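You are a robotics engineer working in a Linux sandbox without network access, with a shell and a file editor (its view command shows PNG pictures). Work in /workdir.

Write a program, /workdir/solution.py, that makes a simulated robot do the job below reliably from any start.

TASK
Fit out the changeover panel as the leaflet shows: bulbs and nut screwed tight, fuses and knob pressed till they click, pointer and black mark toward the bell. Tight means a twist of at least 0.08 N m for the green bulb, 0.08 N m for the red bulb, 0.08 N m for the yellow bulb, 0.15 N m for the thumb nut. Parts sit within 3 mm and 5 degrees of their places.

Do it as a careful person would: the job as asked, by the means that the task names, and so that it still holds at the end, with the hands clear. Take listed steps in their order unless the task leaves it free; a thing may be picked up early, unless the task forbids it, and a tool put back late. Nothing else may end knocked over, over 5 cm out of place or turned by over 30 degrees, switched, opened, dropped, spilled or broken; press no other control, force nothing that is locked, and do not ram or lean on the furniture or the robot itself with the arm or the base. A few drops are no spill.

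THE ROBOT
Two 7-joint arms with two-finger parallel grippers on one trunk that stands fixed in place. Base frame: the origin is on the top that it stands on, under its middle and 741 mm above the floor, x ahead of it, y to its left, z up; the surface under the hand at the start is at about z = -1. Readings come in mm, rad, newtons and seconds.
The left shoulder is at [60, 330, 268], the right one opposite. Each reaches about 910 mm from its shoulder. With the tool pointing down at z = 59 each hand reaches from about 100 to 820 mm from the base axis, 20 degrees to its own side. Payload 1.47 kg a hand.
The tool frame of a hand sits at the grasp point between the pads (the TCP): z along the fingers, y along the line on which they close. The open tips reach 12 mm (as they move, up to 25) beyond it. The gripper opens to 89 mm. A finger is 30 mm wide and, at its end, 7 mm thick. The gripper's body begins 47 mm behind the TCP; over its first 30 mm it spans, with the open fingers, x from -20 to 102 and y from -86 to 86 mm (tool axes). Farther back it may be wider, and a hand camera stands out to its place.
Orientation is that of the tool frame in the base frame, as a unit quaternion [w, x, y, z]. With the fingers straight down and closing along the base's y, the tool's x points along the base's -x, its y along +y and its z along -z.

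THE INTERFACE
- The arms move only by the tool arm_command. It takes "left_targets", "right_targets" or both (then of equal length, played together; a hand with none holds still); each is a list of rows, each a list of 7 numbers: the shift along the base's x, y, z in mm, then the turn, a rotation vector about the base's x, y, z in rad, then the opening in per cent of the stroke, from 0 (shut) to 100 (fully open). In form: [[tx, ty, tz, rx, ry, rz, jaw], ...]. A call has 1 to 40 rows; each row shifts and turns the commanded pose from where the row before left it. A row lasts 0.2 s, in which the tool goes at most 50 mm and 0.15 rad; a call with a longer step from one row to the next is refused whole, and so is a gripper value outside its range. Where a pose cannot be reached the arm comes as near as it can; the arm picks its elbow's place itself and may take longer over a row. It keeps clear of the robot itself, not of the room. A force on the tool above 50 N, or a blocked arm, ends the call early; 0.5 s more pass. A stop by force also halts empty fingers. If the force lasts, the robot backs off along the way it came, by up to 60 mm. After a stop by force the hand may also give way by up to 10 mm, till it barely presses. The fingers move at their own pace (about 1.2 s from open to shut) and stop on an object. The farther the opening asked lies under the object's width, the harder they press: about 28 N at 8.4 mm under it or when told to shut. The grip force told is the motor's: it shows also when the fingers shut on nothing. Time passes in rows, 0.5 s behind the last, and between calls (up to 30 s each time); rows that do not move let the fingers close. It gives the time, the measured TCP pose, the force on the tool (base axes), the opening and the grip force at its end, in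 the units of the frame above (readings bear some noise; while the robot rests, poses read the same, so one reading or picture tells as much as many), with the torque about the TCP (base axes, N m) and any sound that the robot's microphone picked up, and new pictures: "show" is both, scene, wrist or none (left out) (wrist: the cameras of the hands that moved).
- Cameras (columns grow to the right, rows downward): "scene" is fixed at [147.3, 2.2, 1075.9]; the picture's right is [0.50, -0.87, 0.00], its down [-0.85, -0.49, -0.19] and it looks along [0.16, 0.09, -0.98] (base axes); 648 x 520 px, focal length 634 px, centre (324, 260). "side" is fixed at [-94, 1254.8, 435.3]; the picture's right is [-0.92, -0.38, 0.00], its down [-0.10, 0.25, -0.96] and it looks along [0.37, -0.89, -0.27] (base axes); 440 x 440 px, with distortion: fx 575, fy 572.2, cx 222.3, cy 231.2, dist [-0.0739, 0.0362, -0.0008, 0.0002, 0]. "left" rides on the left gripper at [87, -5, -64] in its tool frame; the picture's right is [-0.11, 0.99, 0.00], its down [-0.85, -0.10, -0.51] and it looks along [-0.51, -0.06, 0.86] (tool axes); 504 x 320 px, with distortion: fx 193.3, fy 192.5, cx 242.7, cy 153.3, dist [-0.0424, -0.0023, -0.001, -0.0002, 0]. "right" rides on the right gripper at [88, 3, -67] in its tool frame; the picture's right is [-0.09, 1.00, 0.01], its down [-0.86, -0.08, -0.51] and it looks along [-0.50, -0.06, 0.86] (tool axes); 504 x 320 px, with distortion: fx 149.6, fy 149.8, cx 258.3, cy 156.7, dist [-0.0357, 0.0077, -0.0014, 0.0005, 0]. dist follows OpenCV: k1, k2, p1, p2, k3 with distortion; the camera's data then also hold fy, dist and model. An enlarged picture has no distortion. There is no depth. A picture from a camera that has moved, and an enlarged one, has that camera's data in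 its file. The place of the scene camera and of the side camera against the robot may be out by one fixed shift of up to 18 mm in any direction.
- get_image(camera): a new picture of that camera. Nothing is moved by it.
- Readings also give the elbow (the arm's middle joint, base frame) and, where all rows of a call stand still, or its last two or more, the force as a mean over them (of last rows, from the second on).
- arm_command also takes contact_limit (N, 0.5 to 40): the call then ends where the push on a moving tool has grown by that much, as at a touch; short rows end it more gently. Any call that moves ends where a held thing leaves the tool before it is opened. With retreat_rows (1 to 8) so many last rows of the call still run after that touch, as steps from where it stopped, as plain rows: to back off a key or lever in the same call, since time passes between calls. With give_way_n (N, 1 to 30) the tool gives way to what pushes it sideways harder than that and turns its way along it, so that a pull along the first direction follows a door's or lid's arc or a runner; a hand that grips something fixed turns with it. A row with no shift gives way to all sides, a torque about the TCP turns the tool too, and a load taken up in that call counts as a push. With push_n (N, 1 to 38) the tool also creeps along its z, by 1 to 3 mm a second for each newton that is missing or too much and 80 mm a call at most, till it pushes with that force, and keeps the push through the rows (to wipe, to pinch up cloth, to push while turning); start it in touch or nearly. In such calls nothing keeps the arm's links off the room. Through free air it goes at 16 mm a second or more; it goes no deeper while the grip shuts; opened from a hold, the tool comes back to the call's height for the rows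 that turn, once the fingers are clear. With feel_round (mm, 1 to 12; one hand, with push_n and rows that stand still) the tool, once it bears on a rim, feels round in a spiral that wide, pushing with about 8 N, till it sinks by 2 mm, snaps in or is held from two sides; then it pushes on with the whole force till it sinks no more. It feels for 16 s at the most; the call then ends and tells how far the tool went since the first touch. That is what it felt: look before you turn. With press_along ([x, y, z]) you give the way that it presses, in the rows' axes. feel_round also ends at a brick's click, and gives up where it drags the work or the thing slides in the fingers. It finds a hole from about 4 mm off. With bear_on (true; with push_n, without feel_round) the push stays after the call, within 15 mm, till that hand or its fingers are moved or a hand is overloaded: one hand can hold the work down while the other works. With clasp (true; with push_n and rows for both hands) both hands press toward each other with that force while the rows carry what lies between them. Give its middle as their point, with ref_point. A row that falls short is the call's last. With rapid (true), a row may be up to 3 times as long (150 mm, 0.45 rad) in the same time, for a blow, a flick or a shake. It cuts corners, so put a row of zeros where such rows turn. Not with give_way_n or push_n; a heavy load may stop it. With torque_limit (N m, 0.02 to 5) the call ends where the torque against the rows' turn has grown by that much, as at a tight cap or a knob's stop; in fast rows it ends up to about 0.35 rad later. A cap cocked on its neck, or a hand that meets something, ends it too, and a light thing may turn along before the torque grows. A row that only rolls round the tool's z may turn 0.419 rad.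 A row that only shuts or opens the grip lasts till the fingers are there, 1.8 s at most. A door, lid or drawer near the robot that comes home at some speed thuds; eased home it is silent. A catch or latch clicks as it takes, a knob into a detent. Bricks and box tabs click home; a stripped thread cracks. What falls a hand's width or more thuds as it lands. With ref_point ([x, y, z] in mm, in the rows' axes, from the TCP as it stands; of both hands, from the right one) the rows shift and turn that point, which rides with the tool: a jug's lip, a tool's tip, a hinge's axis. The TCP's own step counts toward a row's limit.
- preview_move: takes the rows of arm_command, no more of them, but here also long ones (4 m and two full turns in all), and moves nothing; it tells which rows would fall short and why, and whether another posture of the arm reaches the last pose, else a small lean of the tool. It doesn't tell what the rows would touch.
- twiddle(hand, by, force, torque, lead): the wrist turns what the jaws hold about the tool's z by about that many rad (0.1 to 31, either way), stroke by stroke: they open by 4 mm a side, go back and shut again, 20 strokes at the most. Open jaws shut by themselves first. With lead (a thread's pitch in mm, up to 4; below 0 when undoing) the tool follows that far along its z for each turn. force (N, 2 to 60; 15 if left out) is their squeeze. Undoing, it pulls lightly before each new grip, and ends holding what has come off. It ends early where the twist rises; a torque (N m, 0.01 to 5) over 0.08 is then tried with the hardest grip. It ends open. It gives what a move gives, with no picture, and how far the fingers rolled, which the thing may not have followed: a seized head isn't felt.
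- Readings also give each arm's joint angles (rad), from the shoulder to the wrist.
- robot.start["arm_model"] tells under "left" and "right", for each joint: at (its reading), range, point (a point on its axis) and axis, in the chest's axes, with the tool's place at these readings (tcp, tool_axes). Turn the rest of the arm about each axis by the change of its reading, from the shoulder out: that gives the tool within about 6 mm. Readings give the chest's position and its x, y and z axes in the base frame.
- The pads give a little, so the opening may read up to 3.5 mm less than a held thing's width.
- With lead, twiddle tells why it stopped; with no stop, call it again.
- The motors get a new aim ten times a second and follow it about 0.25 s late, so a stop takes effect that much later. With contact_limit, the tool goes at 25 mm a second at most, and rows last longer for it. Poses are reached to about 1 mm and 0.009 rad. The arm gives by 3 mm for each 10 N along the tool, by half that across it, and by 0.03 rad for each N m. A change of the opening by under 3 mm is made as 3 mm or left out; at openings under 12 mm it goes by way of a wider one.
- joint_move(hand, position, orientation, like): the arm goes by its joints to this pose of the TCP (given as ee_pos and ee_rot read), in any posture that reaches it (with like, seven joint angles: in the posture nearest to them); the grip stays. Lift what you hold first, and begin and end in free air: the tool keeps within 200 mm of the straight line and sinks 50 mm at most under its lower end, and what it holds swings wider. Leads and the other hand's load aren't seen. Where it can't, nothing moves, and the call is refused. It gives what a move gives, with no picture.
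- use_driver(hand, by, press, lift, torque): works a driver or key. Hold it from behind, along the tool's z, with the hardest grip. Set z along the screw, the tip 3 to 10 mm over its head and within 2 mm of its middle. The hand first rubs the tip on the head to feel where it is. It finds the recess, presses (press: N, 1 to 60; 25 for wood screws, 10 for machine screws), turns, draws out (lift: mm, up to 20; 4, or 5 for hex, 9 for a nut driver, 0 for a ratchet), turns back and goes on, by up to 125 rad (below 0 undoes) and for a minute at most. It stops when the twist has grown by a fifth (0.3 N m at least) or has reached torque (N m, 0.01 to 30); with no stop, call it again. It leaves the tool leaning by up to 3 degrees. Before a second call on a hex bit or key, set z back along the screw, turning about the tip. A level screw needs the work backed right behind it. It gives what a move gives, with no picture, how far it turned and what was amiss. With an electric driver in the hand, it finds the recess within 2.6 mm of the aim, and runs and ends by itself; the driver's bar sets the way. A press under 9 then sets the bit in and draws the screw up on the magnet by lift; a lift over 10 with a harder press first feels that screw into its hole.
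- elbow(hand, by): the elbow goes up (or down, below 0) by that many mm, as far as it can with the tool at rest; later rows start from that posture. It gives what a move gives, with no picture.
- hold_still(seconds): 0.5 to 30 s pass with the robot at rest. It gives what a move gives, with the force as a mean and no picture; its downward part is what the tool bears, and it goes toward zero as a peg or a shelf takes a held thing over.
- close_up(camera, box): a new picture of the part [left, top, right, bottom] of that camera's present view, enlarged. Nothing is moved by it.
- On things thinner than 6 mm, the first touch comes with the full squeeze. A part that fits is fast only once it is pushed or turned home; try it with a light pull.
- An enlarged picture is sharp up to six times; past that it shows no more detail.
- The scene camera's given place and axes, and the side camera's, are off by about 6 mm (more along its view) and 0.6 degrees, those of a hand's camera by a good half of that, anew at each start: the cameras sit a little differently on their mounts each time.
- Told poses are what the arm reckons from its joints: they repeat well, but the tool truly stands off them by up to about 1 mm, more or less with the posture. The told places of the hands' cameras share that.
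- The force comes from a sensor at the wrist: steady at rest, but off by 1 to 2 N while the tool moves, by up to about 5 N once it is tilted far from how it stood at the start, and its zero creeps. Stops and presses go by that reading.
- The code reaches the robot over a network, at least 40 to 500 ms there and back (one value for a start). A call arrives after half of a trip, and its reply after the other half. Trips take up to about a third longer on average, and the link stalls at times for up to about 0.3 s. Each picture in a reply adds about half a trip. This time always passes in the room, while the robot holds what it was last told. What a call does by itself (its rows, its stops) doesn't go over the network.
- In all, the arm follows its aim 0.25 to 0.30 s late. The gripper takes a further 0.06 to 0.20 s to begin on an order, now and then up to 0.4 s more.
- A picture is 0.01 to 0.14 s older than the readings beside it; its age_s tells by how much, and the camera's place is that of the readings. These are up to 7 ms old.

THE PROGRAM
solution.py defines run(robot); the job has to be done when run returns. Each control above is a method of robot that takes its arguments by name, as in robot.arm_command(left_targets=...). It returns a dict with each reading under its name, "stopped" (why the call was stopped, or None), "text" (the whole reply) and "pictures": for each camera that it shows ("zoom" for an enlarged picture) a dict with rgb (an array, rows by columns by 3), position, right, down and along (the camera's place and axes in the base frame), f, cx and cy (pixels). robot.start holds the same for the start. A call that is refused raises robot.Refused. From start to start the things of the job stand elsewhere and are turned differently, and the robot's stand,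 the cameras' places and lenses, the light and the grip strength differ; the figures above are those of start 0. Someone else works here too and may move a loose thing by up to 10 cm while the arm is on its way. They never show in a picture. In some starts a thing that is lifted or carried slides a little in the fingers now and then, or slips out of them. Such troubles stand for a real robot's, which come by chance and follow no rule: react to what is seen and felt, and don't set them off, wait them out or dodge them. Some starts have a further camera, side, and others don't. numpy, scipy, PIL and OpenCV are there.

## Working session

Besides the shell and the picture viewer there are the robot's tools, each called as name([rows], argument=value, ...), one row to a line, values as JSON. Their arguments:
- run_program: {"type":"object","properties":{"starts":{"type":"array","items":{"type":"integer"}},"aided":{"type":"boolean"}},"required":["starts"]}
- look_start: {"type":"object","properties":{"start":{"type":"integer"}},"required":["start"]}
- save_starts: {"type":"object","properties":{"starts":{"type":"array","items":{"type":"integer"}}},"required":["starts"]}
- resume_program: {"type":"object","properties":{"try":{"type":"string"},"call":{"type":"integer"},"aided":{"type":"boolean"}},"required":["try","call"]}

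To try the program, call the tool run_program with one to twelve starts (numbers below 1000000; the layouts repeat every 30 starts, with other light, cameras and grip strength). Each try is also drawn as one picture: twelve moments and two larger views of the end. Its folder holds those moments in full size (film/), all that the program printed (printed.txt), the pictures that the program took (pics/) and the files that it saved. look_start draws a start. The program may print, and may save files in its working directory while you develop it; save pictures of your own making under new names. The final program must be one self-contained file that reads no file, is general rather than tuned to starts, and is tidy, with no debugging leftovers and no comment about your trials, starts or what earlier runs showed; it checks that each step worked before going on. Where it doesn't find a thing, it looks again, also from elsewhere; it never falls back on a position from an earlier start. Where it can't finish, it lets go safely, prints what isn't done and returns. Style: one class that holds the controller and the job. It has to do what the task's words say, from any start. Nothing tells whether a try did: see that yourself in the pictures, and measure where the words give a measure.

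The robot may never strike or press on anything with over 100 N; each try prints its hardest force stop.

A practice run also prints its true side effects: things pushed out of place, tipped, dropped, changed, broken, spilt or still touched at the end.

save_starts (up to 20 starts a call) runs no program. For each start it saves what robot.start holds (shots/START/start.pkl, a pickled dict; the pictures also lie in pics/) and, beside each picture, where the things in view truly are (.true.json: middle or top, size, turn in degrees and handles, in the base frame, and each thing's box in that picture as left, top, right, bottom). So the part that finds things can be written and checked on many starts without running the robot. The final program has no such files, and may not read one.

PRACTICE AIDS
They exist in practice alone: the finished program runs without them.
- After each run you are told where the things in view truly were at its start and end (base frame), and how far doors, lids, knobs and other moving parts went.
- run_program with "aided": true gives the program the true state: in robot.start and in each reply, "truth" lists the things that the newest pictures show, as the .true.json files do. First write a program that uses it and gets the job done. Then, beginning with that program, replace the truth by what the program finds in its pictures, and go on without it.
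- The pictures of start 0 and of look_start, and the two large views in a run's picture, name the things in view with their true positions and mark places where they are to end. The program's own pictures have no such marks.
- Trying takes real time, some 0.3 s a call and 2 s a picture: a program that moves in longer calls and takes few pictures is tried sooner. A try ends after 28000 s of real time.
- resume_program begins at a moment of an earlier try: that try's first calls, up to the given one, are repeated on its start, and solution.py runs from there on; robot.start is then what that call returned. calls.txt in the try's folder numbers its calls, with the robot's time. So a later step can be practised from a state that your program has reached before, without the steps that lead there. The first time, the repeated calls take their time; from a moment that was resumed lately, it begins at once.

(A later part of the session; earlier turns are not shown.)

```bash
cd /workdir && cat src/e_motion.py; ls runs | sed 's/.*start//' | sort -n | uniq | tr '\n' ' '
```

```text
# ---------------------------------------------------------------- the controller and the job

HANDS = ("left", "right")
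PARKED = np.array([-2.85, 0.15, 1.75, 2.13, -0.15, 1.08, -1.8])  # hand, elbow and shoulder all turned outward
HOVER = 70.0
TRIES = 8
GIVE = 0.3  # mm by which the arm yields sideways to each newton
FINE = (4, 3, 2, 1.5, 1, 0.7)


def cost_of(choice):
    return choice.cost


def has_clicked(part):
    """Whether the last sound since a part came into its place was that of its catch taking."""
    return part.sounds[-1:] in (["snap"], ["click"])


class Fitter:
    """Drives both arms, keeps track of where things lie, and fits the parts one after another."""

    def __init__(self, robot):
        self.robot = robot
        self.state = robot.start
        self.table = 0.0
        self.fixtures = {}
        self.parts = []
        self.held = dict.fromkeys(HANDS)
        self.last_seen = self.backdrop = self.unsearched = self.in_shadow = None
        self.leads, self.doubtful, self.bound_for, self.failed_at = [], [], [], []
        self.jaws = {hand: self.width(hand) for hand in HANDS}
        self.aims = {hand: self.tool(hand) for hand in HANDS}
        self.sounds = []
        self.setbacks = 0
        self.chance = np.random.default_rng(0)
        chest = shift(*self.state["chest position"])
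        self.arms = {hand: make_arm(self.state["arm_model"][hand], chest) for hand in HANDS}
        self.lenses = {name: self.state["pictures"].get(name) or robot.get_image(camera=name)["pictures"][name]
                       for name in (*HANDS, "scene")}
        self.mounts = {name: inverse(self.carrier(name)) @ camera_pose(lens)
                       for name, lens in self.lenses.items()}

    # ------------------------------------------------------------ readings

    def tool(self, hand):
        pose = shift(*self.state[hand + "_ee_pos"])
        pose[:3, :3] = Rotation.from_quat(np.roll(self.state[hand + "_ee_rot"], -1)).as_matrix()
        return pose

    def carrier(self, camera):
        return self.tool(camera) if camera in HANDS else np.eye(4)

    def joints(self, hand):
        return np.array(self.state[hand + "_joint angles"])

    def width(self, hand):
        return self.state[hand + "_grip_width"]

    def force(self, hand):
        return np.array(self.state[hand + "_force"])

    def record(self, hand, reply, aim):
        """Keeps a move's readings, the sounds heard in it and the pose that the hand is now told to hold."""
        self.state = dict(reply, stopped=reply["stopped"] or " ".join(re.findall("out of reach", reply["text"])))
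        self.sounds += re.findall("snap|click|pop", " ".join(re.findall("heard:.*", reply["text"])))
        is_off = aim is None or norm(step_to(aim, self.tool(hand)) * [1, 1, 1, 100, 100, 100]) > 2
        self.aims[hand] = self.tool(hand) if is_off and (aim is None or self.state["stopped"]) else aim

    # ------------------------------------------------------------ clearances and postures

    def things(self, ignore=()):
        """What stands low on the table, but for the parts in the hands and those to ignore."""
        ignore = [id(part) for part in (*ignore, *self.held.values())]
        things = [(part.kind, part.pose) for part in self.parts if id(part) not in ignore]
        things += [(kind, pose) for kind, pose in self.fixtures.items() if kind != "leaflet"]
        return [obstacle(pose, solid) for kind, pose in things for solid in SHAPES[kind].solids]

    def obstacles(self, ignore=()):
        return self.things(ignore) + self.tall()

    def tall(self):
        """The trunk, the leaflet and the wall behind it."""
        leaflet = self.fixtures.get("leaflet")
        if leaflet is None:
            return [*TRUNK, obstacle(np.eye(4), box(400, 1000, 0, 270, 790))]
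        return [*TRUNK, obstacle(leaflet @ LEAFLET_LEAN, box(432, 316, -80, 4, 0, 152)),
                obstacle(leaflet, box(3000, 400, 0, 2000, 0, 320))]

    def hand_room(self, poses, opening, obstacles, load=None):
        """How far the hand, with the load's balls, stays from table and obstacles at each pose."""
        balls = hand_balls(opening) if load is None else np.vstack([hand_balls(opening), load])
        centres = carried(poses, balls)
        return (np.minimum(gaps(obstacles, centres), centres[..., 2] - self.table) - balls[:, 3]).min(1)

    def arm_balls(self, hand, angles, opening):
        """Centres, radii and link numbers of the larger balls of an arm and its hand."""
        balls = hand_balls(opening)
        balls = balls[balls[:, 3] > 5]
        centres = np.concatenate([link_centres(self.arms[hand], angles),
                                  carried(tool_poses(self.arms[hand], angles), balls)], 1)
        return centres, np.r_[LINK_BALLS[:, 4], balls[:, 3]], np.r_[LINK_BALLS[:, 0], [7] * len(balls)]

    def arm_room(self, hand, angles, opening, other_angles=PARKED):
        """How far the arm stays from the room, from itself and from the other arm in each posture."""
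        centres, radii, links = self.arm_balls(hand, angles, opening)
        other = self.arm_balls(HANDS[hand == "left"], other_angles, STROKE)[0]

        def apart(mine, theirs, their_centres):
            spans = norm(centres[:, mine, None] - their_centres[:, None, theirs])
            return (spans - radii[mine, None] - radii[theirs]).min((1, 2))

        swung = (links > 1) & (links < 7)
        free = np.minimum(gaps(self.tall(), centres[:, swung]), centres[:, swung, 2] - self.table - 65)
        return np.min([(free - radii[swung]).min(1) - 5,
                       apart((links > 4) & (links < 7), links < 3, centres) - 26,
                       apart(links == 7, links < 3, centres) - 22,
                       apart(links == 7, (links > 2) & (links < 6), centres) + 10,
                       apart(links > 2, radii > 20, other) - 20], 0)

    def postures(self, hand, poses, opening, lift=0.0, leeway=0.0):
        """For each pose, the best posture lift above it from which it is reached, and its cost."""
        arm, swings = self.arms[hand], (0.0, 0.8, -0.8)
        goals = np.concatenate([poses] * len(swings))
        low, fits = solve_joints(arm, goals, np.vstack([seed_joints(arm, poses, swing) for swing in swings]))
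        high, also = solve_joints(arm, above(goals, lift), low, rounds=8)
        fits &= also & (np.abs(high - low).max(1) < 0.8)
        guard = guard_cost(goals, opening)
        fits &= guard < 8 + 4 * leeway
        cost = np.full(len(goals), np.inf)
        if fits.any():
            room = np.minimum(self.arm_room(hand, low[fits], opening), self.arm_room(hand, high[fits], opening))
            slack = np.minimum(low[fits] - arm.limits[0], arm.limits[1] - low[fits])
            cost[fits] = (np.where(room > -4 - leeway, np.exp(-room / 20) - np.minimum(room, 0), np.inf)
                          + guard[fits] + np.exp(-slack / 0.2).sum(1) + 0.1 * (low[fits][:, [2, 4]] ** 2).sum(1)
                          + 0.5 * np.exp(-(low[fits, 5] / 0.3) ** 2))
        wrists = goals[:, :3, 3] - 200 * goals[:, :3, 2]
        cost += 2 * ((wrists[:, 0] < 0) & (np.abs(wrists[:, 1]) < FEET[0, 1]))  # the way past the mast is narrow
        for pose in self.failed_at:
            cost += 1.5 * np.exp(-np.square((goals - pose)[:, :3] / [0.4, 0.4, 0.4, 20]).sum((1, 2)))
        best = cost.reshape(len(swings), -1).argmin(0) * len(poses) + np.arange(len(poses))
        return high[best], cost[best]

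    def load_balls(self, hand):
        part = self.held[hand]
        if part is None:
            return None
        points = SHAPES[part.kind].points
        points = apply(part.in_hand, points[::max(1, len(points) // 40) | 1])
        return np.c_[points, np.full(len(points), 2.0)]

    def route(self, hand, goal):
        """Postures to pass through, the goal last, so that the arm touches nothing; none if there is no way."""
        arm, ends, opening = self.arms[hand], np.array([self.joints(hand), goal]), self.width(hand)
        things = [*self.things(), obstacle(shift(0, 0, self.table), box(3000, 3000, -50, 30))]
        load, other = self.load_balls(hand), self.joints(HANDS[hand == "left"])

        def rooms(angles):
            poses = tool_poses(arm, angles)
            return np.c_[self.hand_room(poses, opening, things, load),
                         self.hand_room(poses, opening, self.tall(), load),
                         guard_room(poses, opening), self.arm_room(hand, angles, opening, other)]

        def is_free(angles, at_ends=rooms(ends)):
            """Which postures have ample room; only near an end of the way may it be as tight as it is there."""
            away = np.maximum(norm(angles[:, None] - ends) - 0.15, 0)[..., None]
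            needed = np.minimum((at_ends - 3 + away * [40, 30, 10, 10]).min(1), [25, 20, 10, 10])
            return (rooms(angles) > needed).all(1)

        line = np.linspace(*ends, 5)
        lifted = [solve_joints(arm, raised(tool_poses(arm, line), height), line, rounds=8)[0]
                  for height in (40, 80, 140, 220)]
        scatter = line + self.chance.normal(size=(80, 5, 7)) * np.linspace(0.1, 0.9, 80)[:, None, None]
        stops = np.clip(np.vstack([*lifted, *scatter]), arm.limits[0] + 0.1, arm.limits[1] - 0.1)
        way = shortest_way(arm, np.vstack([ends, stops[is_free(stops)]]), is_free, 1 if load is None else 4)
        return [posture for leg in zip(way, way[1:]) for posture in straight_legs(arm, *leg)]

    # ------------------------------------------------------------ moving

    def rows(self, hand, steps, **options):
        """Moves the tool by steps. With options it goes straight down, and the readings tell how far."""
        jaw = min(100.0, 100 * self.jaws[hand] / STROKE)
        targets = [[*map(float, step), jaw] for step in steps]
        reply = self.robot.arm_command(**{hand + "_targets": targets}, **options)
        aim = nudged(self.aims[hand], np.sum(steps, 0))
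        if options:
            aim[2, 3] = reply[hand + "_ee_pos"][2]
        self.record(hand, reply, None if "feel_round" in options else aim)

    def set_jaws(self, hand, opening):
        self.jaws[hand] = max(0.0, float(opening))
        self.rows(hand, np.zeros((2, 6)))

    def glide(self, hand, goal, pace=25.0, **options):
        """Moves the tool straight to a pose at up to pace mm a row; says whether nothing stopped it."""
        step = step_to(self.aims[hand], goal)
        count = int(min(39, max(norm(step[:3]) / pace, norm(step[3:]) / 0.1) + 1))
        self.rows(hand, [step / count] * count + [0 * step], **options)
        return not self.state["stopped"]

    def lift(self, hand, height, pace=25.0):
        self.glide(hand, above(self.aims[hand], height), pace)

    def push(self, hand, force, unloaded, count=6, **options):
        """Bears straight down with a force, giving way to what the force has gained sideways over unloaded."""
        steps = np.zeros((count, 6))
        aside = (self.force(hand) - unloaded)[:2]
        if norm(aside) > 1 and not options:
            steps[0, :2] = GIVE * aside
        self.rows(hand, steps, push_n=force, press_along=[0, 0, -1], **options)

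    def park(self):
        if not all(self.travel(hand, PARKED) for hand in HANDS):
            raise RuntimeError("an arm finds no free way aside")

    def hover(self, hand, pose):
        """Brings the tool over a pose, in a posture from which it can go straight down to it."""
        self.bound_for = [pose]
        postures, costs = self.postures(hand, pose[None], self.width(hand), HOVER, leeway=4)
        if costs[0] == np.inf or not self.travel(hand, postures[0]):
            raise RuntimeError("the " + hand + " arm finds no free way there")

    def swing(self, hand, start, goal, splits=3):
        """Makes one move by the joints; where the robot refuses it whole, in halves."""
        pose = tool_poses(self.arms[hand], goal)[0]
        quaternion = np.roll(Rotation.from_matrix(pose[:3, :3]).as_quat(), 1)
        try:
            self.record(hand, self.robot.joint_move(hand=hand, position=pose[:3, 3].tolist(),
                                                    orientation=quaternion.tolist(), like=goal.tolist()), pose)
        except self.robot.Refused:
            if not splits:
                raise
            self.swing(hand, start, (start + goal) / 2, splits - 1)
            self.swing(hand, (start + goal) / 2, goal, splits - 1)
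        if self.state["stopped"]:
            raise RuntimeError(self.state["stopped"])

    def travel(self, hand, goal):
        """Goes by the joints to a posture, after the other arm has made way; says whether there was a way."""
        if goal is not PARKED:
            self.travel(HANDS[hand == "left"], PARKED)
        if np.abs(self.joints(hand) - goal).max() < (0.2 if goal is PARKED else 0.002):
            return True
        way = self.route(hand, goal)
        LOG("way", hand, tool_poses(self.arms[hand], np.reshape(way, (-1, 7)))[:, :3, 3].round().astype(int).tolist())
        for posture in way:
            self.swing(hand, self.joints(hand), posture)
        self.rows(hand, np.zeros((1, 6)))
        return bool(way)

0 1 2 3 4 5 6 7 8 9 10 11 12 13 14 15 16 17 18 19 31 33 35 36 38 48 
```

run_program(starts=[66,69,79,138,34,45,40,42,43,44])

```text
start 66: the program ran to its end; ended at 1259 s after 561 calls; force stops 0; side effects: none; picture: runs/040_start66/film.png
truly, at the start (base frame, mm): changeover panel middle [289.0, 192.0, 27.0], turned -80.0 degrees; switch cover middle [525.0, -129.0, 10.0], turned 176.0 degrees; bell gong middle [113.0, 1.0, 5.0], turned -77.0 degrees; green bulb middle [114.0, 243.0, 9.0], turned 122.0 degrees; red bulb middle [408.0, 471.0, 9.0], turned -6.0 degrees; yellow bulb middle [440.0, 243.0, 9.0], turned 31.0 degrees; porcelain fuse middle [16.0, 233.0, 6.0], turned -53.0 degrees; porcelain fuse middle [291.0, 632.0, 6.0], turned 49.0 degrees; porcelain fuse middle [72.0, 545.0, 6.0], turned -103.0 degrees; pointer knob middle [116.0, 100.0, 5.0], turned -180.0 degrees; thumb nut middle [396.0, -82.0, 2.0], turned 15.0 degrees; bulb block middle [252.0, 423.0, 7.0], turned -82.0 degrees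; grooved block middle [272.0, 515.0, 4.0], turned -74.0 degrees; leaflet middle [607.0, 255.0, 127.0], turned -81.0 degrees; istikan tea glass middle [482.0, 739.0, 40.0], turned -65.0 degrees; blue-rimmed tea saucer middle [482.0, 739.0, 4.0], turned -77.0 degrees
truly, at the end (base frame, mm): changeover panel middle [290.0, 191.0, 27.0], turned -80.0 degrees; switch cover middle [260.0, 76.0, 32.0], turned -80.0 degrees; bell gong middle [372.0, 96.0, 40.0], turned -98.0 degrees; green bulb middle [336.0, 326.0, 59.0], turned 98.0 degrees; red bulb middle [348.0, 260.0, 59.0], turned 152.0 degrees; yellow bulb middle [360.0, 194.0, 59.0], turned -172.0 degrees; porcelain fuse middle [230.0, 239.0, 43.0], turned -80.0 degrees; porcelain fuse middle [218.0, 305.0, 43.0], turned -80.0 degrees; porcelain fuse middle [242.0, 173.0, 43.0], turned -80.0 degrees; pointer knob middle [261.0, 76.0, 58.0], turned -79.0 degrees; thumb nut middle [372.0, 96.0, 57.0], turned 94.0 degrees; istikan tea glass middle [482.0, 739.0, 40.0], turned -65.0 degrees; grooved block middle [272.0, 515.0, 4.0], turned -74.0 degrees; blue-rimmed tea saucer middle [482.0, 739.0, 4.0], turned -77.0 degrees; bulb block middle [252.0, 423.0, 7.0], turned -82.0 degrees
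fuse: it does not lie as it was thought to
The panel is fitted out.

start 69: the program ran to its end; ended at 1746 s after 941 calls; force stops 0; side effects: none; picture: runs/040_start69/film.png
truly, at the start (base frame, mm): changeover panel middle [356.0, 61.0, 31.0], turned -92.0 degrees; switch cover middle [437.0, -186.0, 14.0], turned 146.0 degrees; bell gong middle [408.0, -290.0, 9.0], turned 136.0 degrees; green bulb middle [250.0, 477.0, 13.0], turned 83.0 degrees; red bulb middle [195.0, 350.0, 13.0], turned 159.0 degrees; yellow bulb middle [394.0, 482.0, 13.0], turned 82.0 degrees; porcelain fuse middle [187.0, 233.0, 10.0], turned -98.0 degrees; porcelain fuse middle [484.0, 453.0, 10.0], turned 91.0 degrees; porcelain fuse middle [515.0, 83.0, 10.0], turned -67.0 degrees; pointer knob middle [338.0, -206.0, 9.0], turned -149.0 degrees; thumb nut middle [261.0, -237.0, 6.0], turned 120.0 degrees; bulb block middle [354.0, 302.0, 11.0], turned -104.0 degrees; grooved block middle [390.0, 380.0, 8.0], turned -98.0 degrees; leaflet middle [665.0, 54.0, 131.0], turned -91.0 degrees; istikan tea glass middle [683.0, 502.0, 44.0], turned -43.0 degrees; blue-rimmed tea saucer middle [683.0, 502.0, 8.0], turned -56.0 degrees
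truly, at the end (base frame, mm): changeover panel middle [356.0, 61.0, 31.0], turned -92.0 degrees; switch cover middle [302.0, -45.0, 36.0], turned -92.0 degrees; bell gong middle [415.0, -49.0, 44.0], turned 72.0 degrees; green bulb middle [507.0, 481.0, 12.0], turned -30.0 degrees; red bulb middle [195.0, 350.0, 13.0], turned 159.0 degrees; yellow bulb middle [394.0, 482.0, 13.0], turned 82.0 degrees; porcelain fuse middle [308.0, 120.0, 47.0], turned -92.0 degrees; porcelain fuse middle [311.0, 187.0, 47.0], turned -92.0 degrees; porcelain fuse middle [306.0, 53.0, 47.0], turned -92.0 degrees; pointer knob middle [303.0, -45.0, 62.0], turned -92.0 degrees; thumb nut middle [416.0, -50.0, 61.0], turned 110.0 degrees; grooved block middle [390.0, 380.0, 8.0], turned -98.0 degrees
fuse: the fingers did not shut on it squarely
fuse: the fingers did not shut on it squarely
fuse: the fingers did not shut on it squarely
fuse: the fingers met something on their way down
fuse: the fingers met something on their way down
knob: the fingers did not shut on it squarely
knob: the fingers did not shut on it squarely
green bulb: the fingers met something on their way down
green bulb: the fingers met something on their way down
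green bulb: the fingers met something on their way down
green bulb: the fingers met something on their way down
green bulb: the fingers met something on their way down
green bulb: the fingers met something on their way down
green bulb: the fingers met something on their way down
green bulb: the fingers met something on their way down
Not done: green bulb, red bulb, yellow bulb, the final check

start 79: the program ran to its end; ended at 1295 s after 658 calls; force stops 0; side effects: none; picture: runs/040_start79/film.png
truly, at the start (base frame, mm): changeover panel middle [328.0, -144.0, 29.0], turned -93.0 degrees; switch cover middle [187.0, -421.0, 12.0], turned 3.0 degrees; bell gong middle [267.0, -533.0, 7.0], turned -80.0 degrees; green bulb middle [485.0, 69.0, 11.0], turned 47.0 degrees; red bulb middle [89.0, 124.0, 11.0], turned 124.0 degrees; yellow bulb middle [507.0, -51.0, 11.0], turned 30.0 degrees; porcelain fuse middle [511.0, 140.0, 8.0], turned 70.0 degrees; porcelain fuse middle [163.0, 157.0, 8.0], turned -166.0 degrees; porcelain fuse middle [278.0, 311.0, 8.0], turned -12.0 degrees; pointer knob middle [499.0, -484.0, 7.0], turned 143.0 degrees; thumb nut middle [380.0, -367.0, 4.0], turned -41.0 degrees; leaflet middle [650.0, -153.0, 129.0], turned -90.0 degrees; bulb block middle [344.0, 110.0, 9.0], turned -94.0 degrees; grooved block middle [321.0, 222.0, 6.0], turned -103.0 degrees
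truly, at the end (base frame, mm): changeover panel middle [328.0, -144.0, 29.0], turned -93.0 degrees; switch cover middle [187.0, -421.0, 12.0], turned 3.0 degrees; bell gong middle [267.0, -533.0, 7.0], turned -80.0 degrees; green bulb middle [485.0, 69.0, 11.0], turned 47.0 degrees; red bulb middle [89.0, 124.0, 11.0], turned 124.0 degrees; yellow bulb middle [507.0, -51.0, 11.0], turned 30.0 degrees; porcelain fuse middle [284.0, -16.0, 45.0], turned -93.0 degrees; porcelain fuse middle [169.0, 80.0, 8.0], turned 0.0 degrees; porcelain fuse middle [358.0, 326.0, 8.0], turned -16.0 degrees; pointer knob middle [499.0, -484.0, 7.0], turned 143.0 degrees; thumb nut middle [380.0, -367.0, 4.0], turned -41.0 degrees; scrap tray middle [374.0, 1005.0, 8.0], turned -94.0 degrees; broad beans tin middle [616.0, -651.0, 51.0], turned -65.0 degrees
fuse: it does not lie as it was thought to
fuse: the fingers met something on their way down
fuse: the fingers met something on their way down
fuse: the fingers met something on their way down
fuse: it does not sit squarely in its place
fuse: the fingers did not shut on it squarely
fuse: the fingers met something on their way down
fuse: the fingers met something on their way down
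fuse: the fingers met something on their way down
fuse: the fingers met something on their way down
fuse: the fingers met something on their way down
fuse: the fingers met something on their way down
fuse: the fingers met something on their way down
Not done: fuse, fuse, cover, knob, gong, nut, green bulb, red bulb, yellow bulb, the final check

start 138: the program ran to its end; ended at 1022 s after 427 calls; force stops 0; side effects: none; picture: runs/040_start138/film.png
truly, at the start (base frame, mm): changeover panel middle [346.0, 232.0, 32.0], turned -103.0 degrees; switch cover middle [300.0, -239.0, 14.0], turned -79.0 degrees; bell gong middle [327.0, -80.0, 9.0], turned -113.0 degrees; green bulb middle [538.0, 234.0, 13.0], turned -63.0 degrees; red bulb middle [491.0, 107.0, 13.0], turned 135.0 degrees; yellow bulb middle [561.0, 630.0, 13.0], turned 99.0 degrees; porcelain fuse middle [615.0, 572.0, 10.0], turned -19.0 degrees; porcelain fuse middle [603.0, 448.0, 10.0], turned 150.0 degrees; porcelain fuse middle [235.0, 639.0, 10.0], turned -99.0 degrees; pointer knob middle [188.0, -75.0, 10.0], turned -91.0 degrees; thumb nut middle [79.0, 77.0, 6.0], turned 148.0 degrees; bulb block middle [444.0, 436.0, 11.0], turned -102.0 degrees; grooved block middle [441.0, 568.0, 9.0], turned -138.0 degrees; leaflet middle [686.0, 169.0, 132.0], turned -104.0 degrees; istikan tea glass middle [775.0, 565.0, 45.0], turned -114.0 degrees; blue-rimmed tea saucer middle [775.0, 565.0, 9.0], turned -126.0 degrees
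truly, at the end (base frame, mm): changeover panel middle [346.0, 232.0, 32.0], turned -103.0 degrees; switch cover middle [273.0, 137.0, 36.0], turned -103.0 degrees; bell gong middle [384.0, 112.0, 44.0], turned -9.0 degrees; green bulb middle [443.0, 338.0, 63.0], turned -152.0 degrees; red bulb middle [427.0, 273.0, 63.0], turned 130.0 degrees; yellow bulb middle [412.0, 207.0, 63.0], turned 158.0 degrees; porcelain fuse middle [296.0, 234.0, 47.0], turned -103.0 degrees; porcelain fuse middle [326.0, 365.0, 47.0], turned 77.0 degrees; porcelain fuse middle [311.0, 300.0, 47.0], turned 77.0 degrees; pointer knob middle [274.0, 138.0, 63.0], turned -103.0 degrees; thumb nut middle [384.0, 112.0, 61.0], turned 133.0 degrees; grooved block middle [441.0, 568.0, 9.0], turned -138.0 degrees; bulb block middle [444.0, 436.0, 11.0], turned -102.0 degrees
The panel is fitted out.

start 34: the program ran to its end; ended at 1152 s after 455 calls; force stops 0; side effects: none; picture: runs/040_start34/film.png
truly, at the start (base frame, mm): changeover panel middle [357.0, -85.0, 28.0], turned -72.0 degrees; switch cover middle [282.0, -467.0, 10.0], turned -92.0 degrees; bell gong middle [340.0, -354.0, 5.0], turned -164.0 degrees; green bulb middle [472.0, 205.0, 9.0], turned 20.0 degrees; red bulb middle [105.0, 158.0, 9.0], turned 120.0 degrees; yellow bulb middle [157.0, -43.0, 9.0], turned -99.0 degrees; porcelain fuse middle [167.0, 306.0, 6.0], turned 21.0 degrees; porcelain fuse middle [415.0, 328.0, 6.0], turned -63.0 degrees; porcelain fuse middle [304.0, 323.0, 6.0], turned -91.0 degrees; pointer knob middle [89.0, -192.0, 6.0], turned -177.0 degrees; thumb nut middle [474.0, -376.0, 2.0], turned 62.0 degrees; bulb block middle [283.0, 159.0, 7.0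], turned -77.0 degrees; grooved block middle [291.0, 247.0, 5.0], turned -83.0 degrees; leaflet middle [656.0, -45.0, 128.0], turned -82.0 degrees; istikan tea glass middle [574.0, 434.0, 40.0], turned -128.0 degrees; blue-rimmed tea saucer middle [574.0, 434.0, 5.0], turned -141.0 degrees
truly, at the end (base frame, mm): changeover panel middle [357.0, -85.0, 28.0], turned -72.0 degrees; switch cover middle [344.0, -204.0, 32.0], turned -72.0 degrees; bell gong middle [452.0, -167.0, 40.0], turned -101.0 degrees; green bulb middle [385.0, 55.0, 59.0], turned 163.0 degrees; red bulb middle [406.0, -8.0, 59.0], turned 158.0 degrees; yellow bulb middle [427.0, -72.0, 59.0], turned 86.0 degrees; porcelain fuse middle [313.0, -109.0, 43.0], turned -72.0 degrees; porcelain fuse middle [292.0, -45.0, 43.0], turned 108.0 degrees; porcelain fuse middle [271.0, 18.0, 43.0], turned 108.0 degrees; pointer knob middle [344.0, -203.0, 59.0], turned -72.0 degrees; thumb nut middle [452.0, -168.0, 57.0], turned 102.0 degrees; tomato paste tin middle [551.0, 868.0, 53.0], turned -68.0 degrees; scrap tray middle [141.0, 1040.0, 6.0], turned -81.0 degrees
The panel is fitted out.

start 45: the program ran to its end; ended at 1114 s after 414 calls; force stops 0; side effects: none; picture: runs/040_start45/film.png
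truly, at the start (base frame, mm): changeover panel middle [321.0, -25.0, 26.0], turned -98.0 degrees; switch cover middle [231.0, -373.0, 8.0], turned 43.0 degrees; bell gong middle [399.0, -298.0, 3.0], turned 123.0 degrees; green bulb middle [177.0, 371.0, 7.0], turned 47.0 degrees; red bulb middle [490.0, 280.0, 7.0], turned 19.0 degrees; yellow bulb middle [125.0, 83.0, 7.0], turned -28.0 degrees; porcelain fuse middle [142.0, 161.0, 4.0], turned -163.0 degrees; porcelain fuse middle [34.0, 138.0, 4.0], turned -105.0 degrees; porcelain fuse middle [491.0, 194.0, 4.0], turned -18.0 degrees; pointer knob middle [92.0, -162.0, 4.0], turned 170.0 degrees; thumb nut middle [343.0, -387.0, 0.0], turned -67.0 degrees; leaflet middle [599.0, -108.0, 126.0], turned -96.0 degrees; bulb block middle [297.0, 222.0, 5.0], turned -87.0 degrees; grooved block middle [296.0, 311.0, 3.0], turned -77.0 degrees
truly, at the end (base frame, mm): changeover panel middle [320.0, -25.0, 26.0], turned -98.0 degrees; switch cover middle [256.0, -125.0, 30.0], turned -98.0 degrees; bell gong middle [368.0, -141.0, 38.0], turned -158.0 degrees; green bulb middle [407.0, 89.0, 57.0], turned 103.0 degrees; red bulb middle [398.0, 22.0, 57.0], turned 59.0 degrees; yellow bulb middle [388.0, -44.0, 57.0], turned 137.0 degrees; porcelain fuse middle [279.0, 39.0, 41.0], turned 82.0 degrees; porcelain fuse middle [270.0, -27.0, 41.0], turned -98.0 degrees; porcelain fuse middle [288.0, 105.0, 41.0], turned -98.0 degrees; pointer knob middle [257.0, -126.0, 57.0], turned -98.0 degrees; thumb nut middle [369.0, -141.0, 55.0], turned -143.0 degrees; scrap tray middle [314.0, 1097.0, 4.0], turned -92.0 degrees
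The panel is fitted out.

start 40: the program ran to its end; ended at 970 s after 424 calls; force stops 0; side effects: none; picture: runs/040_start40/film.png
truly, at the start (base frame, mm): changeover panel middle [330.0, -192.0, 30.0], turned -94.0 degrees; switch cover middle [346.0, -488.0, 12.0], turned -166.0 degrees; bell gong middle [489.0, -263.0, 7.0], turned 142.0 degrees; green bulb middle [513.0, -68.0, 11.0], turned 100.0 degrees; red bulb middle [473.0, 229.0, 11.0], turned -17.0 degrees; yellow bulb middle [164.0, -36.0, 11.0], turned -103.0 degrees; porcelain fuse middle [592.0, 29.0, 8.0], turned 163.0 degrees; porcelain fuse middle [202.0, 173.0, 8.0], turned 121.0 degrees; porcelain fuse middle [517.0, 13.0, 8.0], turned 89.0 degrees; pointer knob middle [83.0, -453.0, 8.0], turned -35.0 degrees; thumb nut middle [326.0, -386.0, 4.0], turned -129.0 degrees; leaflet middle [647.0, -270.0, 130.0], turned -97.0 degrees; bulb block middle [349.0, 58.0, 9.0], turned -96.0 degrees; grooved block middle [378.0, 140.0, 7.0], turned -92.0 degrees
truly, at the end (base frame, mm): changeover panel middle [330.0, -192.0, 30.0], turned -94.0 degrees; switch cover middle [273.0, -296.0, 34.0], turned -94.0 degrees; bell gong middle [386.0, -305.0, 42.0], turned 16.0 degrees; green bulb middle [409.0, -73.0, 61.0], turned -146.0 degrees; red bulb middle [404.0, -139.0, 61.0], turned 65.0 degrees; yellow bulb middle [399.0, -206.0, 61.0], turned 14.0 degrees; porcelain fuse middle [284.0, -131.0, 45.0], turned 86.0 degrees; porcelain fuse middle [280.0, -198.0, 45.0], turned 86.0 degrees; porcelain fuse middle [289.0, -64.0, 45.0], turned 86.0 degrees; pointer knob middle [273.0, -296.0, 61.0], turned -94.0 degrees; thumb nut middle [386.0, -305.0, 59.0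], turned -113.0 degrees; broad beans tin middle [573.0, -743.0, 51.0], turned -96.0 degrees
The panel is fitted out.

start 42: the program ran to its end; ended at 1450 s after 590 calls; force stops 0; side effects: none; picture: runs/040_start42/film.png
truly, at the start (base frame, mm): changeover panel middle [305.0, -141.0, 26.0], turned -86.0 degrees; switch cover middle [271.0, -408.0, 9.0], turned -85.0 degrees; bell gong middle [298.0, -533.0, 4.0], turned -19.0 degrees; green bulb middle [407.0, 288.0, 8.0], turned 59.0 degrees; red bulb middle [462.0, -168.0, 8.0], turned -54.0 degrees; yellow bulb middle [102.0, -131.0, 8.0], turned -25.0 degrees; porcelain fuse middle [455.0, 6.0, 5.0], turned -100.0 degrees; porcelain fuse middle [77.0, 198.0, 5.0], turned -152.0 degrees; porcelain fuse middle [182.0, 254.0, 5.0], turned -3.0 degrees; pointer knob middle [417.0, -450.0, 4.0], turned 108.0 degrees; thumb nut middle [564.0, -499.0, 1.0], turned 119.0 degrees; leaflet middle [636.0, -104.0, 127.0], turned -85.0 degrees; bulb block middle [287.0, 120.0, 6.0], turned -85.0 degrees; grooved block middle [275.0, 197.0, 3.0], turned -89.0 degrees
truly, at the end (base frame, mm): changeover panel middle [306.0, -141.0, 26.0], turned -86.0 degrees; switch cover middle [264.0, -252.0, 31.0], turned -86.0 degrees; bell gong middle [377.0, -244.0, 39.0], turned 28.0 degrees; green bulb middle [366.0, -11.0, 58.0], turned -126.0 degrees; red bulb middle [371.0, -77.0, 58.0], turned -178.0 degrees; yellow bulb middle [376.0, -144.0, 58.0], turned -168.0 degrees; porcelain fuse middle [246.0, -20.0, 42.0], turned 94.0 degrees; porcelain fuse middle [257.0, -153.0, 42.0], turned -85.0 degrees; porcelain fuse middle [251.0, -87.0, 42.0], turned 94.0 degrees; pointer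 knob middle [265.0, -252.0, 57.0], turned -85.0 degrees; thumb nut middle [378.0, -243.0, 56.0], turned 148.0 degrees; tomato paste tin middle [585.0, 812.0, 51.0], turned -72.0 degrees
fuse: it slipped out of the fingers
The panel is fitted out.

start 43: the program ran to its end; ended at 1035 s after 406 calls; force stops 0; side effects: none; picture: runs/040_start43/film.png
truly, at the start (base frame, mm): changeover panel middle [410.0, -176.0, 32.0], turned -82.0 degrees; switch cover middle [607.0, -404.0, 15.0], turned 95.0 degrees; bell gong middle [211.0, -397.0, 10.0], turned 87.0 degrees; green bulb middle [346.0, 229.0, 14.0], turned 148.0 degrees; red bulb middle [134.0, -203.0, 14.0], turned 126.0 degrees; yellow bulb middle [165.0, 201.0, 14.0], turned 75.0 degrees; porcelain fuse middle [84.0, 29.0, 11.0], turned 33.0 degrees; porcelain fuse middle [559.0, 158.0, 11.0], turned -124.0 degrees; porcelain fuse middle [467.0, 106.0, 11.0], turned 63.0 degrees; pointer knob middle [400.0, -513.0, 10.0], turned 101.0 degrees; thumb nut middle [235.0, -516.0, 7.0], turned 20.0 degrees; leaflet middle [659.0, -101.0, 133.0], turned -83.0 degrees; bulb block middle [319.0, 46.0, 12.0], turned -81.0 degrees; grooved block middle [305.0, 129.0, 9.0], turned -81.0 degrees; istikan tea glass middle [539.0, 343.0, 45.0], turned -110.0 degrees
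truly, at the end (base frame, mm): changeover panel middle [409.0, -176.0, 32.0], turned -82.0 degrees; switch cover middle [375.0, -290.0, 37.0], turned -82.0 degrees; bell gong middle [489.0, -274.0, 45.0], turned -174.0 degrees; green bulb middle [460.0, -43.0, 64.0], turned -99.0 degrees; red bulb middle [470.0, -109.0, 64.0], turned 135.0 degrees; yellow bulb middle [480.0, -175.0, 64.0], turned 136.0 degrees; porcelain fuse middle [342.0, -60.0, 48.0], turned 98.0 degrees; porcelain fuse middle [362.0, -193.0, 48.0], turned -82.0 degrees; porcelain fuse middle [352.0, -126.0, 48.0], turned 98.0 degrees; pointer knob middle [377.0, -290.0, 63.0], turned -82.0 degrees; thumb nut middle [488.0, -274.0, 62.0], turned 34.0 degrees; scrap tray middle [149.0, 925.0, 11.0], turned -81.0 degrees; tomato paste tin middle [561.0, 759.0, 57.0], turned -67.0 degrees
The panel is fitted out.

start 44: the program ran to its end; ended at 1054 s after 451 calls; force stops 0; side effects: none; picture: runs/040_start44/film.png
truly, at the start (base frame, mm): changeover panel middle [280.0, -109.0, 23.0], turned 19.0 degrees; switch cover middle [168.0, -428.0, 6.0], turned 20.0 degrees; bell gong middle [367.0, -387.0, 1.0], turned 176.0 degrees; green bulb middle [472.0, 148.0, 5.0], turned 132.0 degrees; red bulb middle [359.0, 143.0, 5.0], turned 105.0 degrees; yellow bulb middle [327.0, 298.0, 5.0], turned -159.0 degrees; porcelain fuse middle [180.0, 258.0, 2.0], turned -105.0 degrees; porcelain fuse middle [105.0, 90.0, 2.0], turned -95.0 degrees; porcelain fuse middle [400.0, 220.0, 2.0], turned 164.0 degrees; pointer knob middle [478.0, -466.0, 1.0], turned -33.0 degrees; thumb nut middle [259.0, -378.0, -2.0], turned -81.0 degrees; bulb block middle [272.0, 75.0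, 3.0], turned -73.0 degrees; leaflet middle [603.0, -110.0, 123.0], turned -82.0 degrees; grooved block middle [238.0, 184.0, 0.0], turned -75.0 degrees; istikan tea glass middle [519.0, 400.0, 36.0], turned -74.0 degrees; broad beans tin middle [763.0, -625.0, 45.0], turned -66.0 degrees
truly, at the end (base frame, mm): changeover panel middle [280.0, -108.0, 23.0], turned 19.0 degrees; switch cover middle [398.0, -120.0, 28.0], turned 20.0 degrees; bell gong middle [360.0, -13.0, 36.0], turned -134.0 degrees; green bulb middle [139.0, -84.0, 54.0], turned -124.0 degrees; red bulb middle [202.0, -62.0, 54.0], turned -161.0 degrees; yellow bulb middle [265.0, -39.0, 55.0], turned -76.0 degrees; porcelain fuse middle [178.0, -197.0, 39.0], turned 20.0 degrees; porcelain fuse middle [305.0, -153.0, 39.0], turned 20.0 degrees; porcelain fuse middle [241.0, -175.0, 39.0], turned 19.0 degrees; pointer knob middle [398.0, -119.0, 54.0], turned 19.0 degrees; thumb nut middle [360.0, -12.0, 53.0], turned 51.0 degrees; tomato paste tin middle [535.0, 794.0, 48.0], turned -105.0 degrees; scrap tray middle [94.0, 964.0, 2.0], turned -80.0 degrees
The panel is fitted out.
```

```bash
cd /workdir && for s in 69 79; do echo == $s; head -48 runs/040_start$s/log.txt | cut -c1-260; done
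```

```text
== 69
[0 c0] SAVED 0
[0 c0] way left [[247, 735, 204]]
[6 c2] way right [[451, -493, 207], [370, -629, 179], [247, -735, 204]]
[14 c15] tall leaflet 0.46 0.63 [655.74  62.44   1.  ] -91.55
[14 c15] calib 0.93 [364.19  69.52   2.09] -92.25
[20 c16] way left [[467, 448, 171], [413, 87, 232]]
[27 c20] way left [[383, 108, 234]]
[32 c23] way left [[405, 58, 234]]
[36 c26] way left [[329, 95, 234]]
[41 c29] calib 0.93 [357.6   65.19 -16.76] -92.28
[41 c29] calib 0.93 [350.11  52.38 -13.76] -92.09
[41 c29] calib 0.93 [346.76  66.03 -13.57] -92.16
[41 c29] calib 0.94 [363.88  53.25 -13.82] -92.12
[45 c30] way left [[434, 426, 160], [247, 735, 204]]
[53 c33] way right [[513, -403, 174], [401, 24, 202]]
[60 c37] way right [[395, 40, 205]]
[65 c40] way right [[356, 20, 205]]
[69 c43] way right [[383, 82, 205]]
[74 c46] calib 0.89 [358.38  64.03 -10.17] -92.86
[74 c46] calib 0.86 [351.35  57.61  -9.66] -92.62
[74 c46] calib 0.87 [352.43  64.73  -9.4 ] -92.70
[74 c46] calib 0.90 [357.71  55.24  -9.86] -92.67
[74 c46] calibrated [[ -2.18   4.66   3.63   0.     0.    13.57]
 [  8.62  -2.57  -8.85   3.47  -3.27  -4.84]
 [  2.84  -3.23  -3.5    6.2   -1.37 -14.79]
 [ -0.17   0.06  -0.14   1.44   0.54   0.91]
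 [  0.37  -0.63  -0.09  -0.73  -0.36  -0.33]
 [  0.1    0.5    0.31   1.1    0.12  -0.75]
 [ -0.58   0.12  -0.01   0.76   1.61  -0.28]
 [  0.48   0.37  -0.5    0.71  -1.19   0.02]
 [  0.25  -0.13   0.22   0.67   0.44  -0.63]
 [  0.1   -0.33  -0.13  -0.58  -0.37   0.36]
 [ -0.55   0.04   0.33   0.68   0.02  -0.08]] [0.93 0.93 0.43 0.94 0.5  0.87 0.64 0.89]
[74 c46] tall leaflet 0.44 0.65 [645.8   54.81  -5.23] -91.24
[74 c46] tall tea glass 0.66 0.95 [678.6  501.07  -5.23] 0.81
[74 c46] tall tin 0.08 0.13 [ 671.61 -268.72   -5.23] -0.44
[83 c47] way right [[636, -254, 263]]
[88 c50] tall tin 0.53 0.79 [ 681.66 -486.67   -5.23] 1.44
[88 c50] found nut None 1.68 [ 262.31 -238.12    0.76]
[88 c50] found bulb yellow 1.63 [391.78 482.25   7.91]
[88 c50] found fuse None 1.55 [514.53  83.26   4.8 ]
[88 c50] found bulb red 1.54 [193.63 348.05   7.88]
[88 c50] found gong None 1.54 [ 409.03 -290.18    3.63]
[88 c50] found grooved block None 1.51 [388.59 379.59   3.18]
[88 c50] found bulb block None 1.48 [352.61 301.     5.74]
[88 c50] found fuse None 1.47 [186.33 231.05   4.73]
[88 c50] found cover None 1.46 [ 438.23 -186.63    8.73]
[88 c50] found knob None 1.38 [ 338.81 -207.02    4.38]
== 79
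[0 c0] SAVED 0
[0 c0] way left [[345, 482, 222], [247, 735, 204]]
[6 c3] way right [[247, -735, 204]]
[13 c14] tall leaflet 0.41 0.63 [ 622.41 -164.99    1.  ] -89.97
[13 c14] calib 0.91 [ 318.8  -156.87    2.08] -92.78
[19 c15] way left [[551, 371, 205], [364, -122, 224]]
[26 c19] way left [[331, -189, 229]]
[31 c22] way left [[353, -150, 229]]
[34 c25] way left [[177, -173, 171]]
[38 c28] calib 0.92 [ 329.31 -145.23   -2.61] -92.99
[38 c28] calib 0.90 [ 329.67 -140.86   -2.67] -92.85
[38 c28] calib 0.93 [ 326.39 -140.7    -2.9 ] -92.79
[38 c28] calib 0.92 [ 327.99 -139.15   -3.01] -92.92
[43 c29] way left [[527, 287, 163], [247, 735, 204]]
[50 c32] way right [[406, -459, 156], [332, -153, 211]]
[57 c36] way right [[393, -153, 199]]
[62 c39] way right [[325, -205, 199]]
[66 c42] way right [[354, -78, 199]]
[70 c45] calib 0.91 [ 331.01 -147.96   -9.49] -92.71
[70 c45] calib 0.92 [ 322.57 -138.99   -7.06] -92.69
[70 c45] calib 0.90 [ 331.99 -137.12   -6.9 ] -92.77
[70 c45] calib 0.93 [ 322.9  -148.13   -7.27] -92.69
[70 c45] calibrated [[ 4.38  4.41 -2.49  0.    0.   -0.46]
 [-1.49  3.62  7.07  6.35  4.75 -2.91]
 [ 5.49  1.4   1.51 -3.22  1.66  0.47]
 [ 0.18  0.06  0.18  0.51 -0.75  0.3 ]
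 [-0.03  0.18 -0.1   0.32 -0.32  0.48]
 [ 0.46 -0.55  0.24 -0.56 -0.96 -0.14]
 [ 0.47  0.58 -0.06  1.03 -0.5   0.23]
 [-0.19 -1.08 -0.08 -1.77  0.82  0.98]
 [ 0.31 -0.61  0.01 -0.68  0.24 -0.39]
 [-0.97  0.66 -0.36 -0.48  1.8   1.03]
 [-0.23  0.76  0.18 -0.13  0.35 -0.75]] [0.92 0.49 0.93 0.34 0.92 0.92 0.53 0.93]
[70 c45] tall leaflet 0.42 0.70 [ 630.27 -152.84   -8.76] -90.32
[70 c45] tall tea glass 0.51 0.97 [728.96 359.4   -8.76] 0.60
[70 c45] tall tin 0.21 0.27 [ 564.22 -582.24   -8.76] -1.36
[80 c46] way right [[529, -259, 230], [515, -638, 283]]
[86 c50] tall tin 0.55 0.85 [ 620.6  -651.92   -8.76] 1.20
[86 c50] found grooved block None 1.70 [319.71 222.12  -0.45]
[86 c50] found bulb block None 1.58 [343.02 109.96   2.31]
[86 c50] found bulb red 1.56 [ 89.07 123.64   4.36]
[86 c50] found nut None 1.55 [ 379.22 -366.54   -2.75]
[86 c50] found bulb yellow 1.53 [506.35 -50.62   4.37]
[86 c50] found fuse None 1.52 [162.72 156.22   1.14]
[86 c50] found bulb green 1.52 [483.58  69.5    4.38]
[86 c50] found cover None 1.47 [ 186.53 -421.21    5.3 ]
[86 c50] found fuse None 1.47 [277.68 310.55   1.2 ]
[86 c50] found fuse None 1.47 [509.91 139.98   1.24]
```

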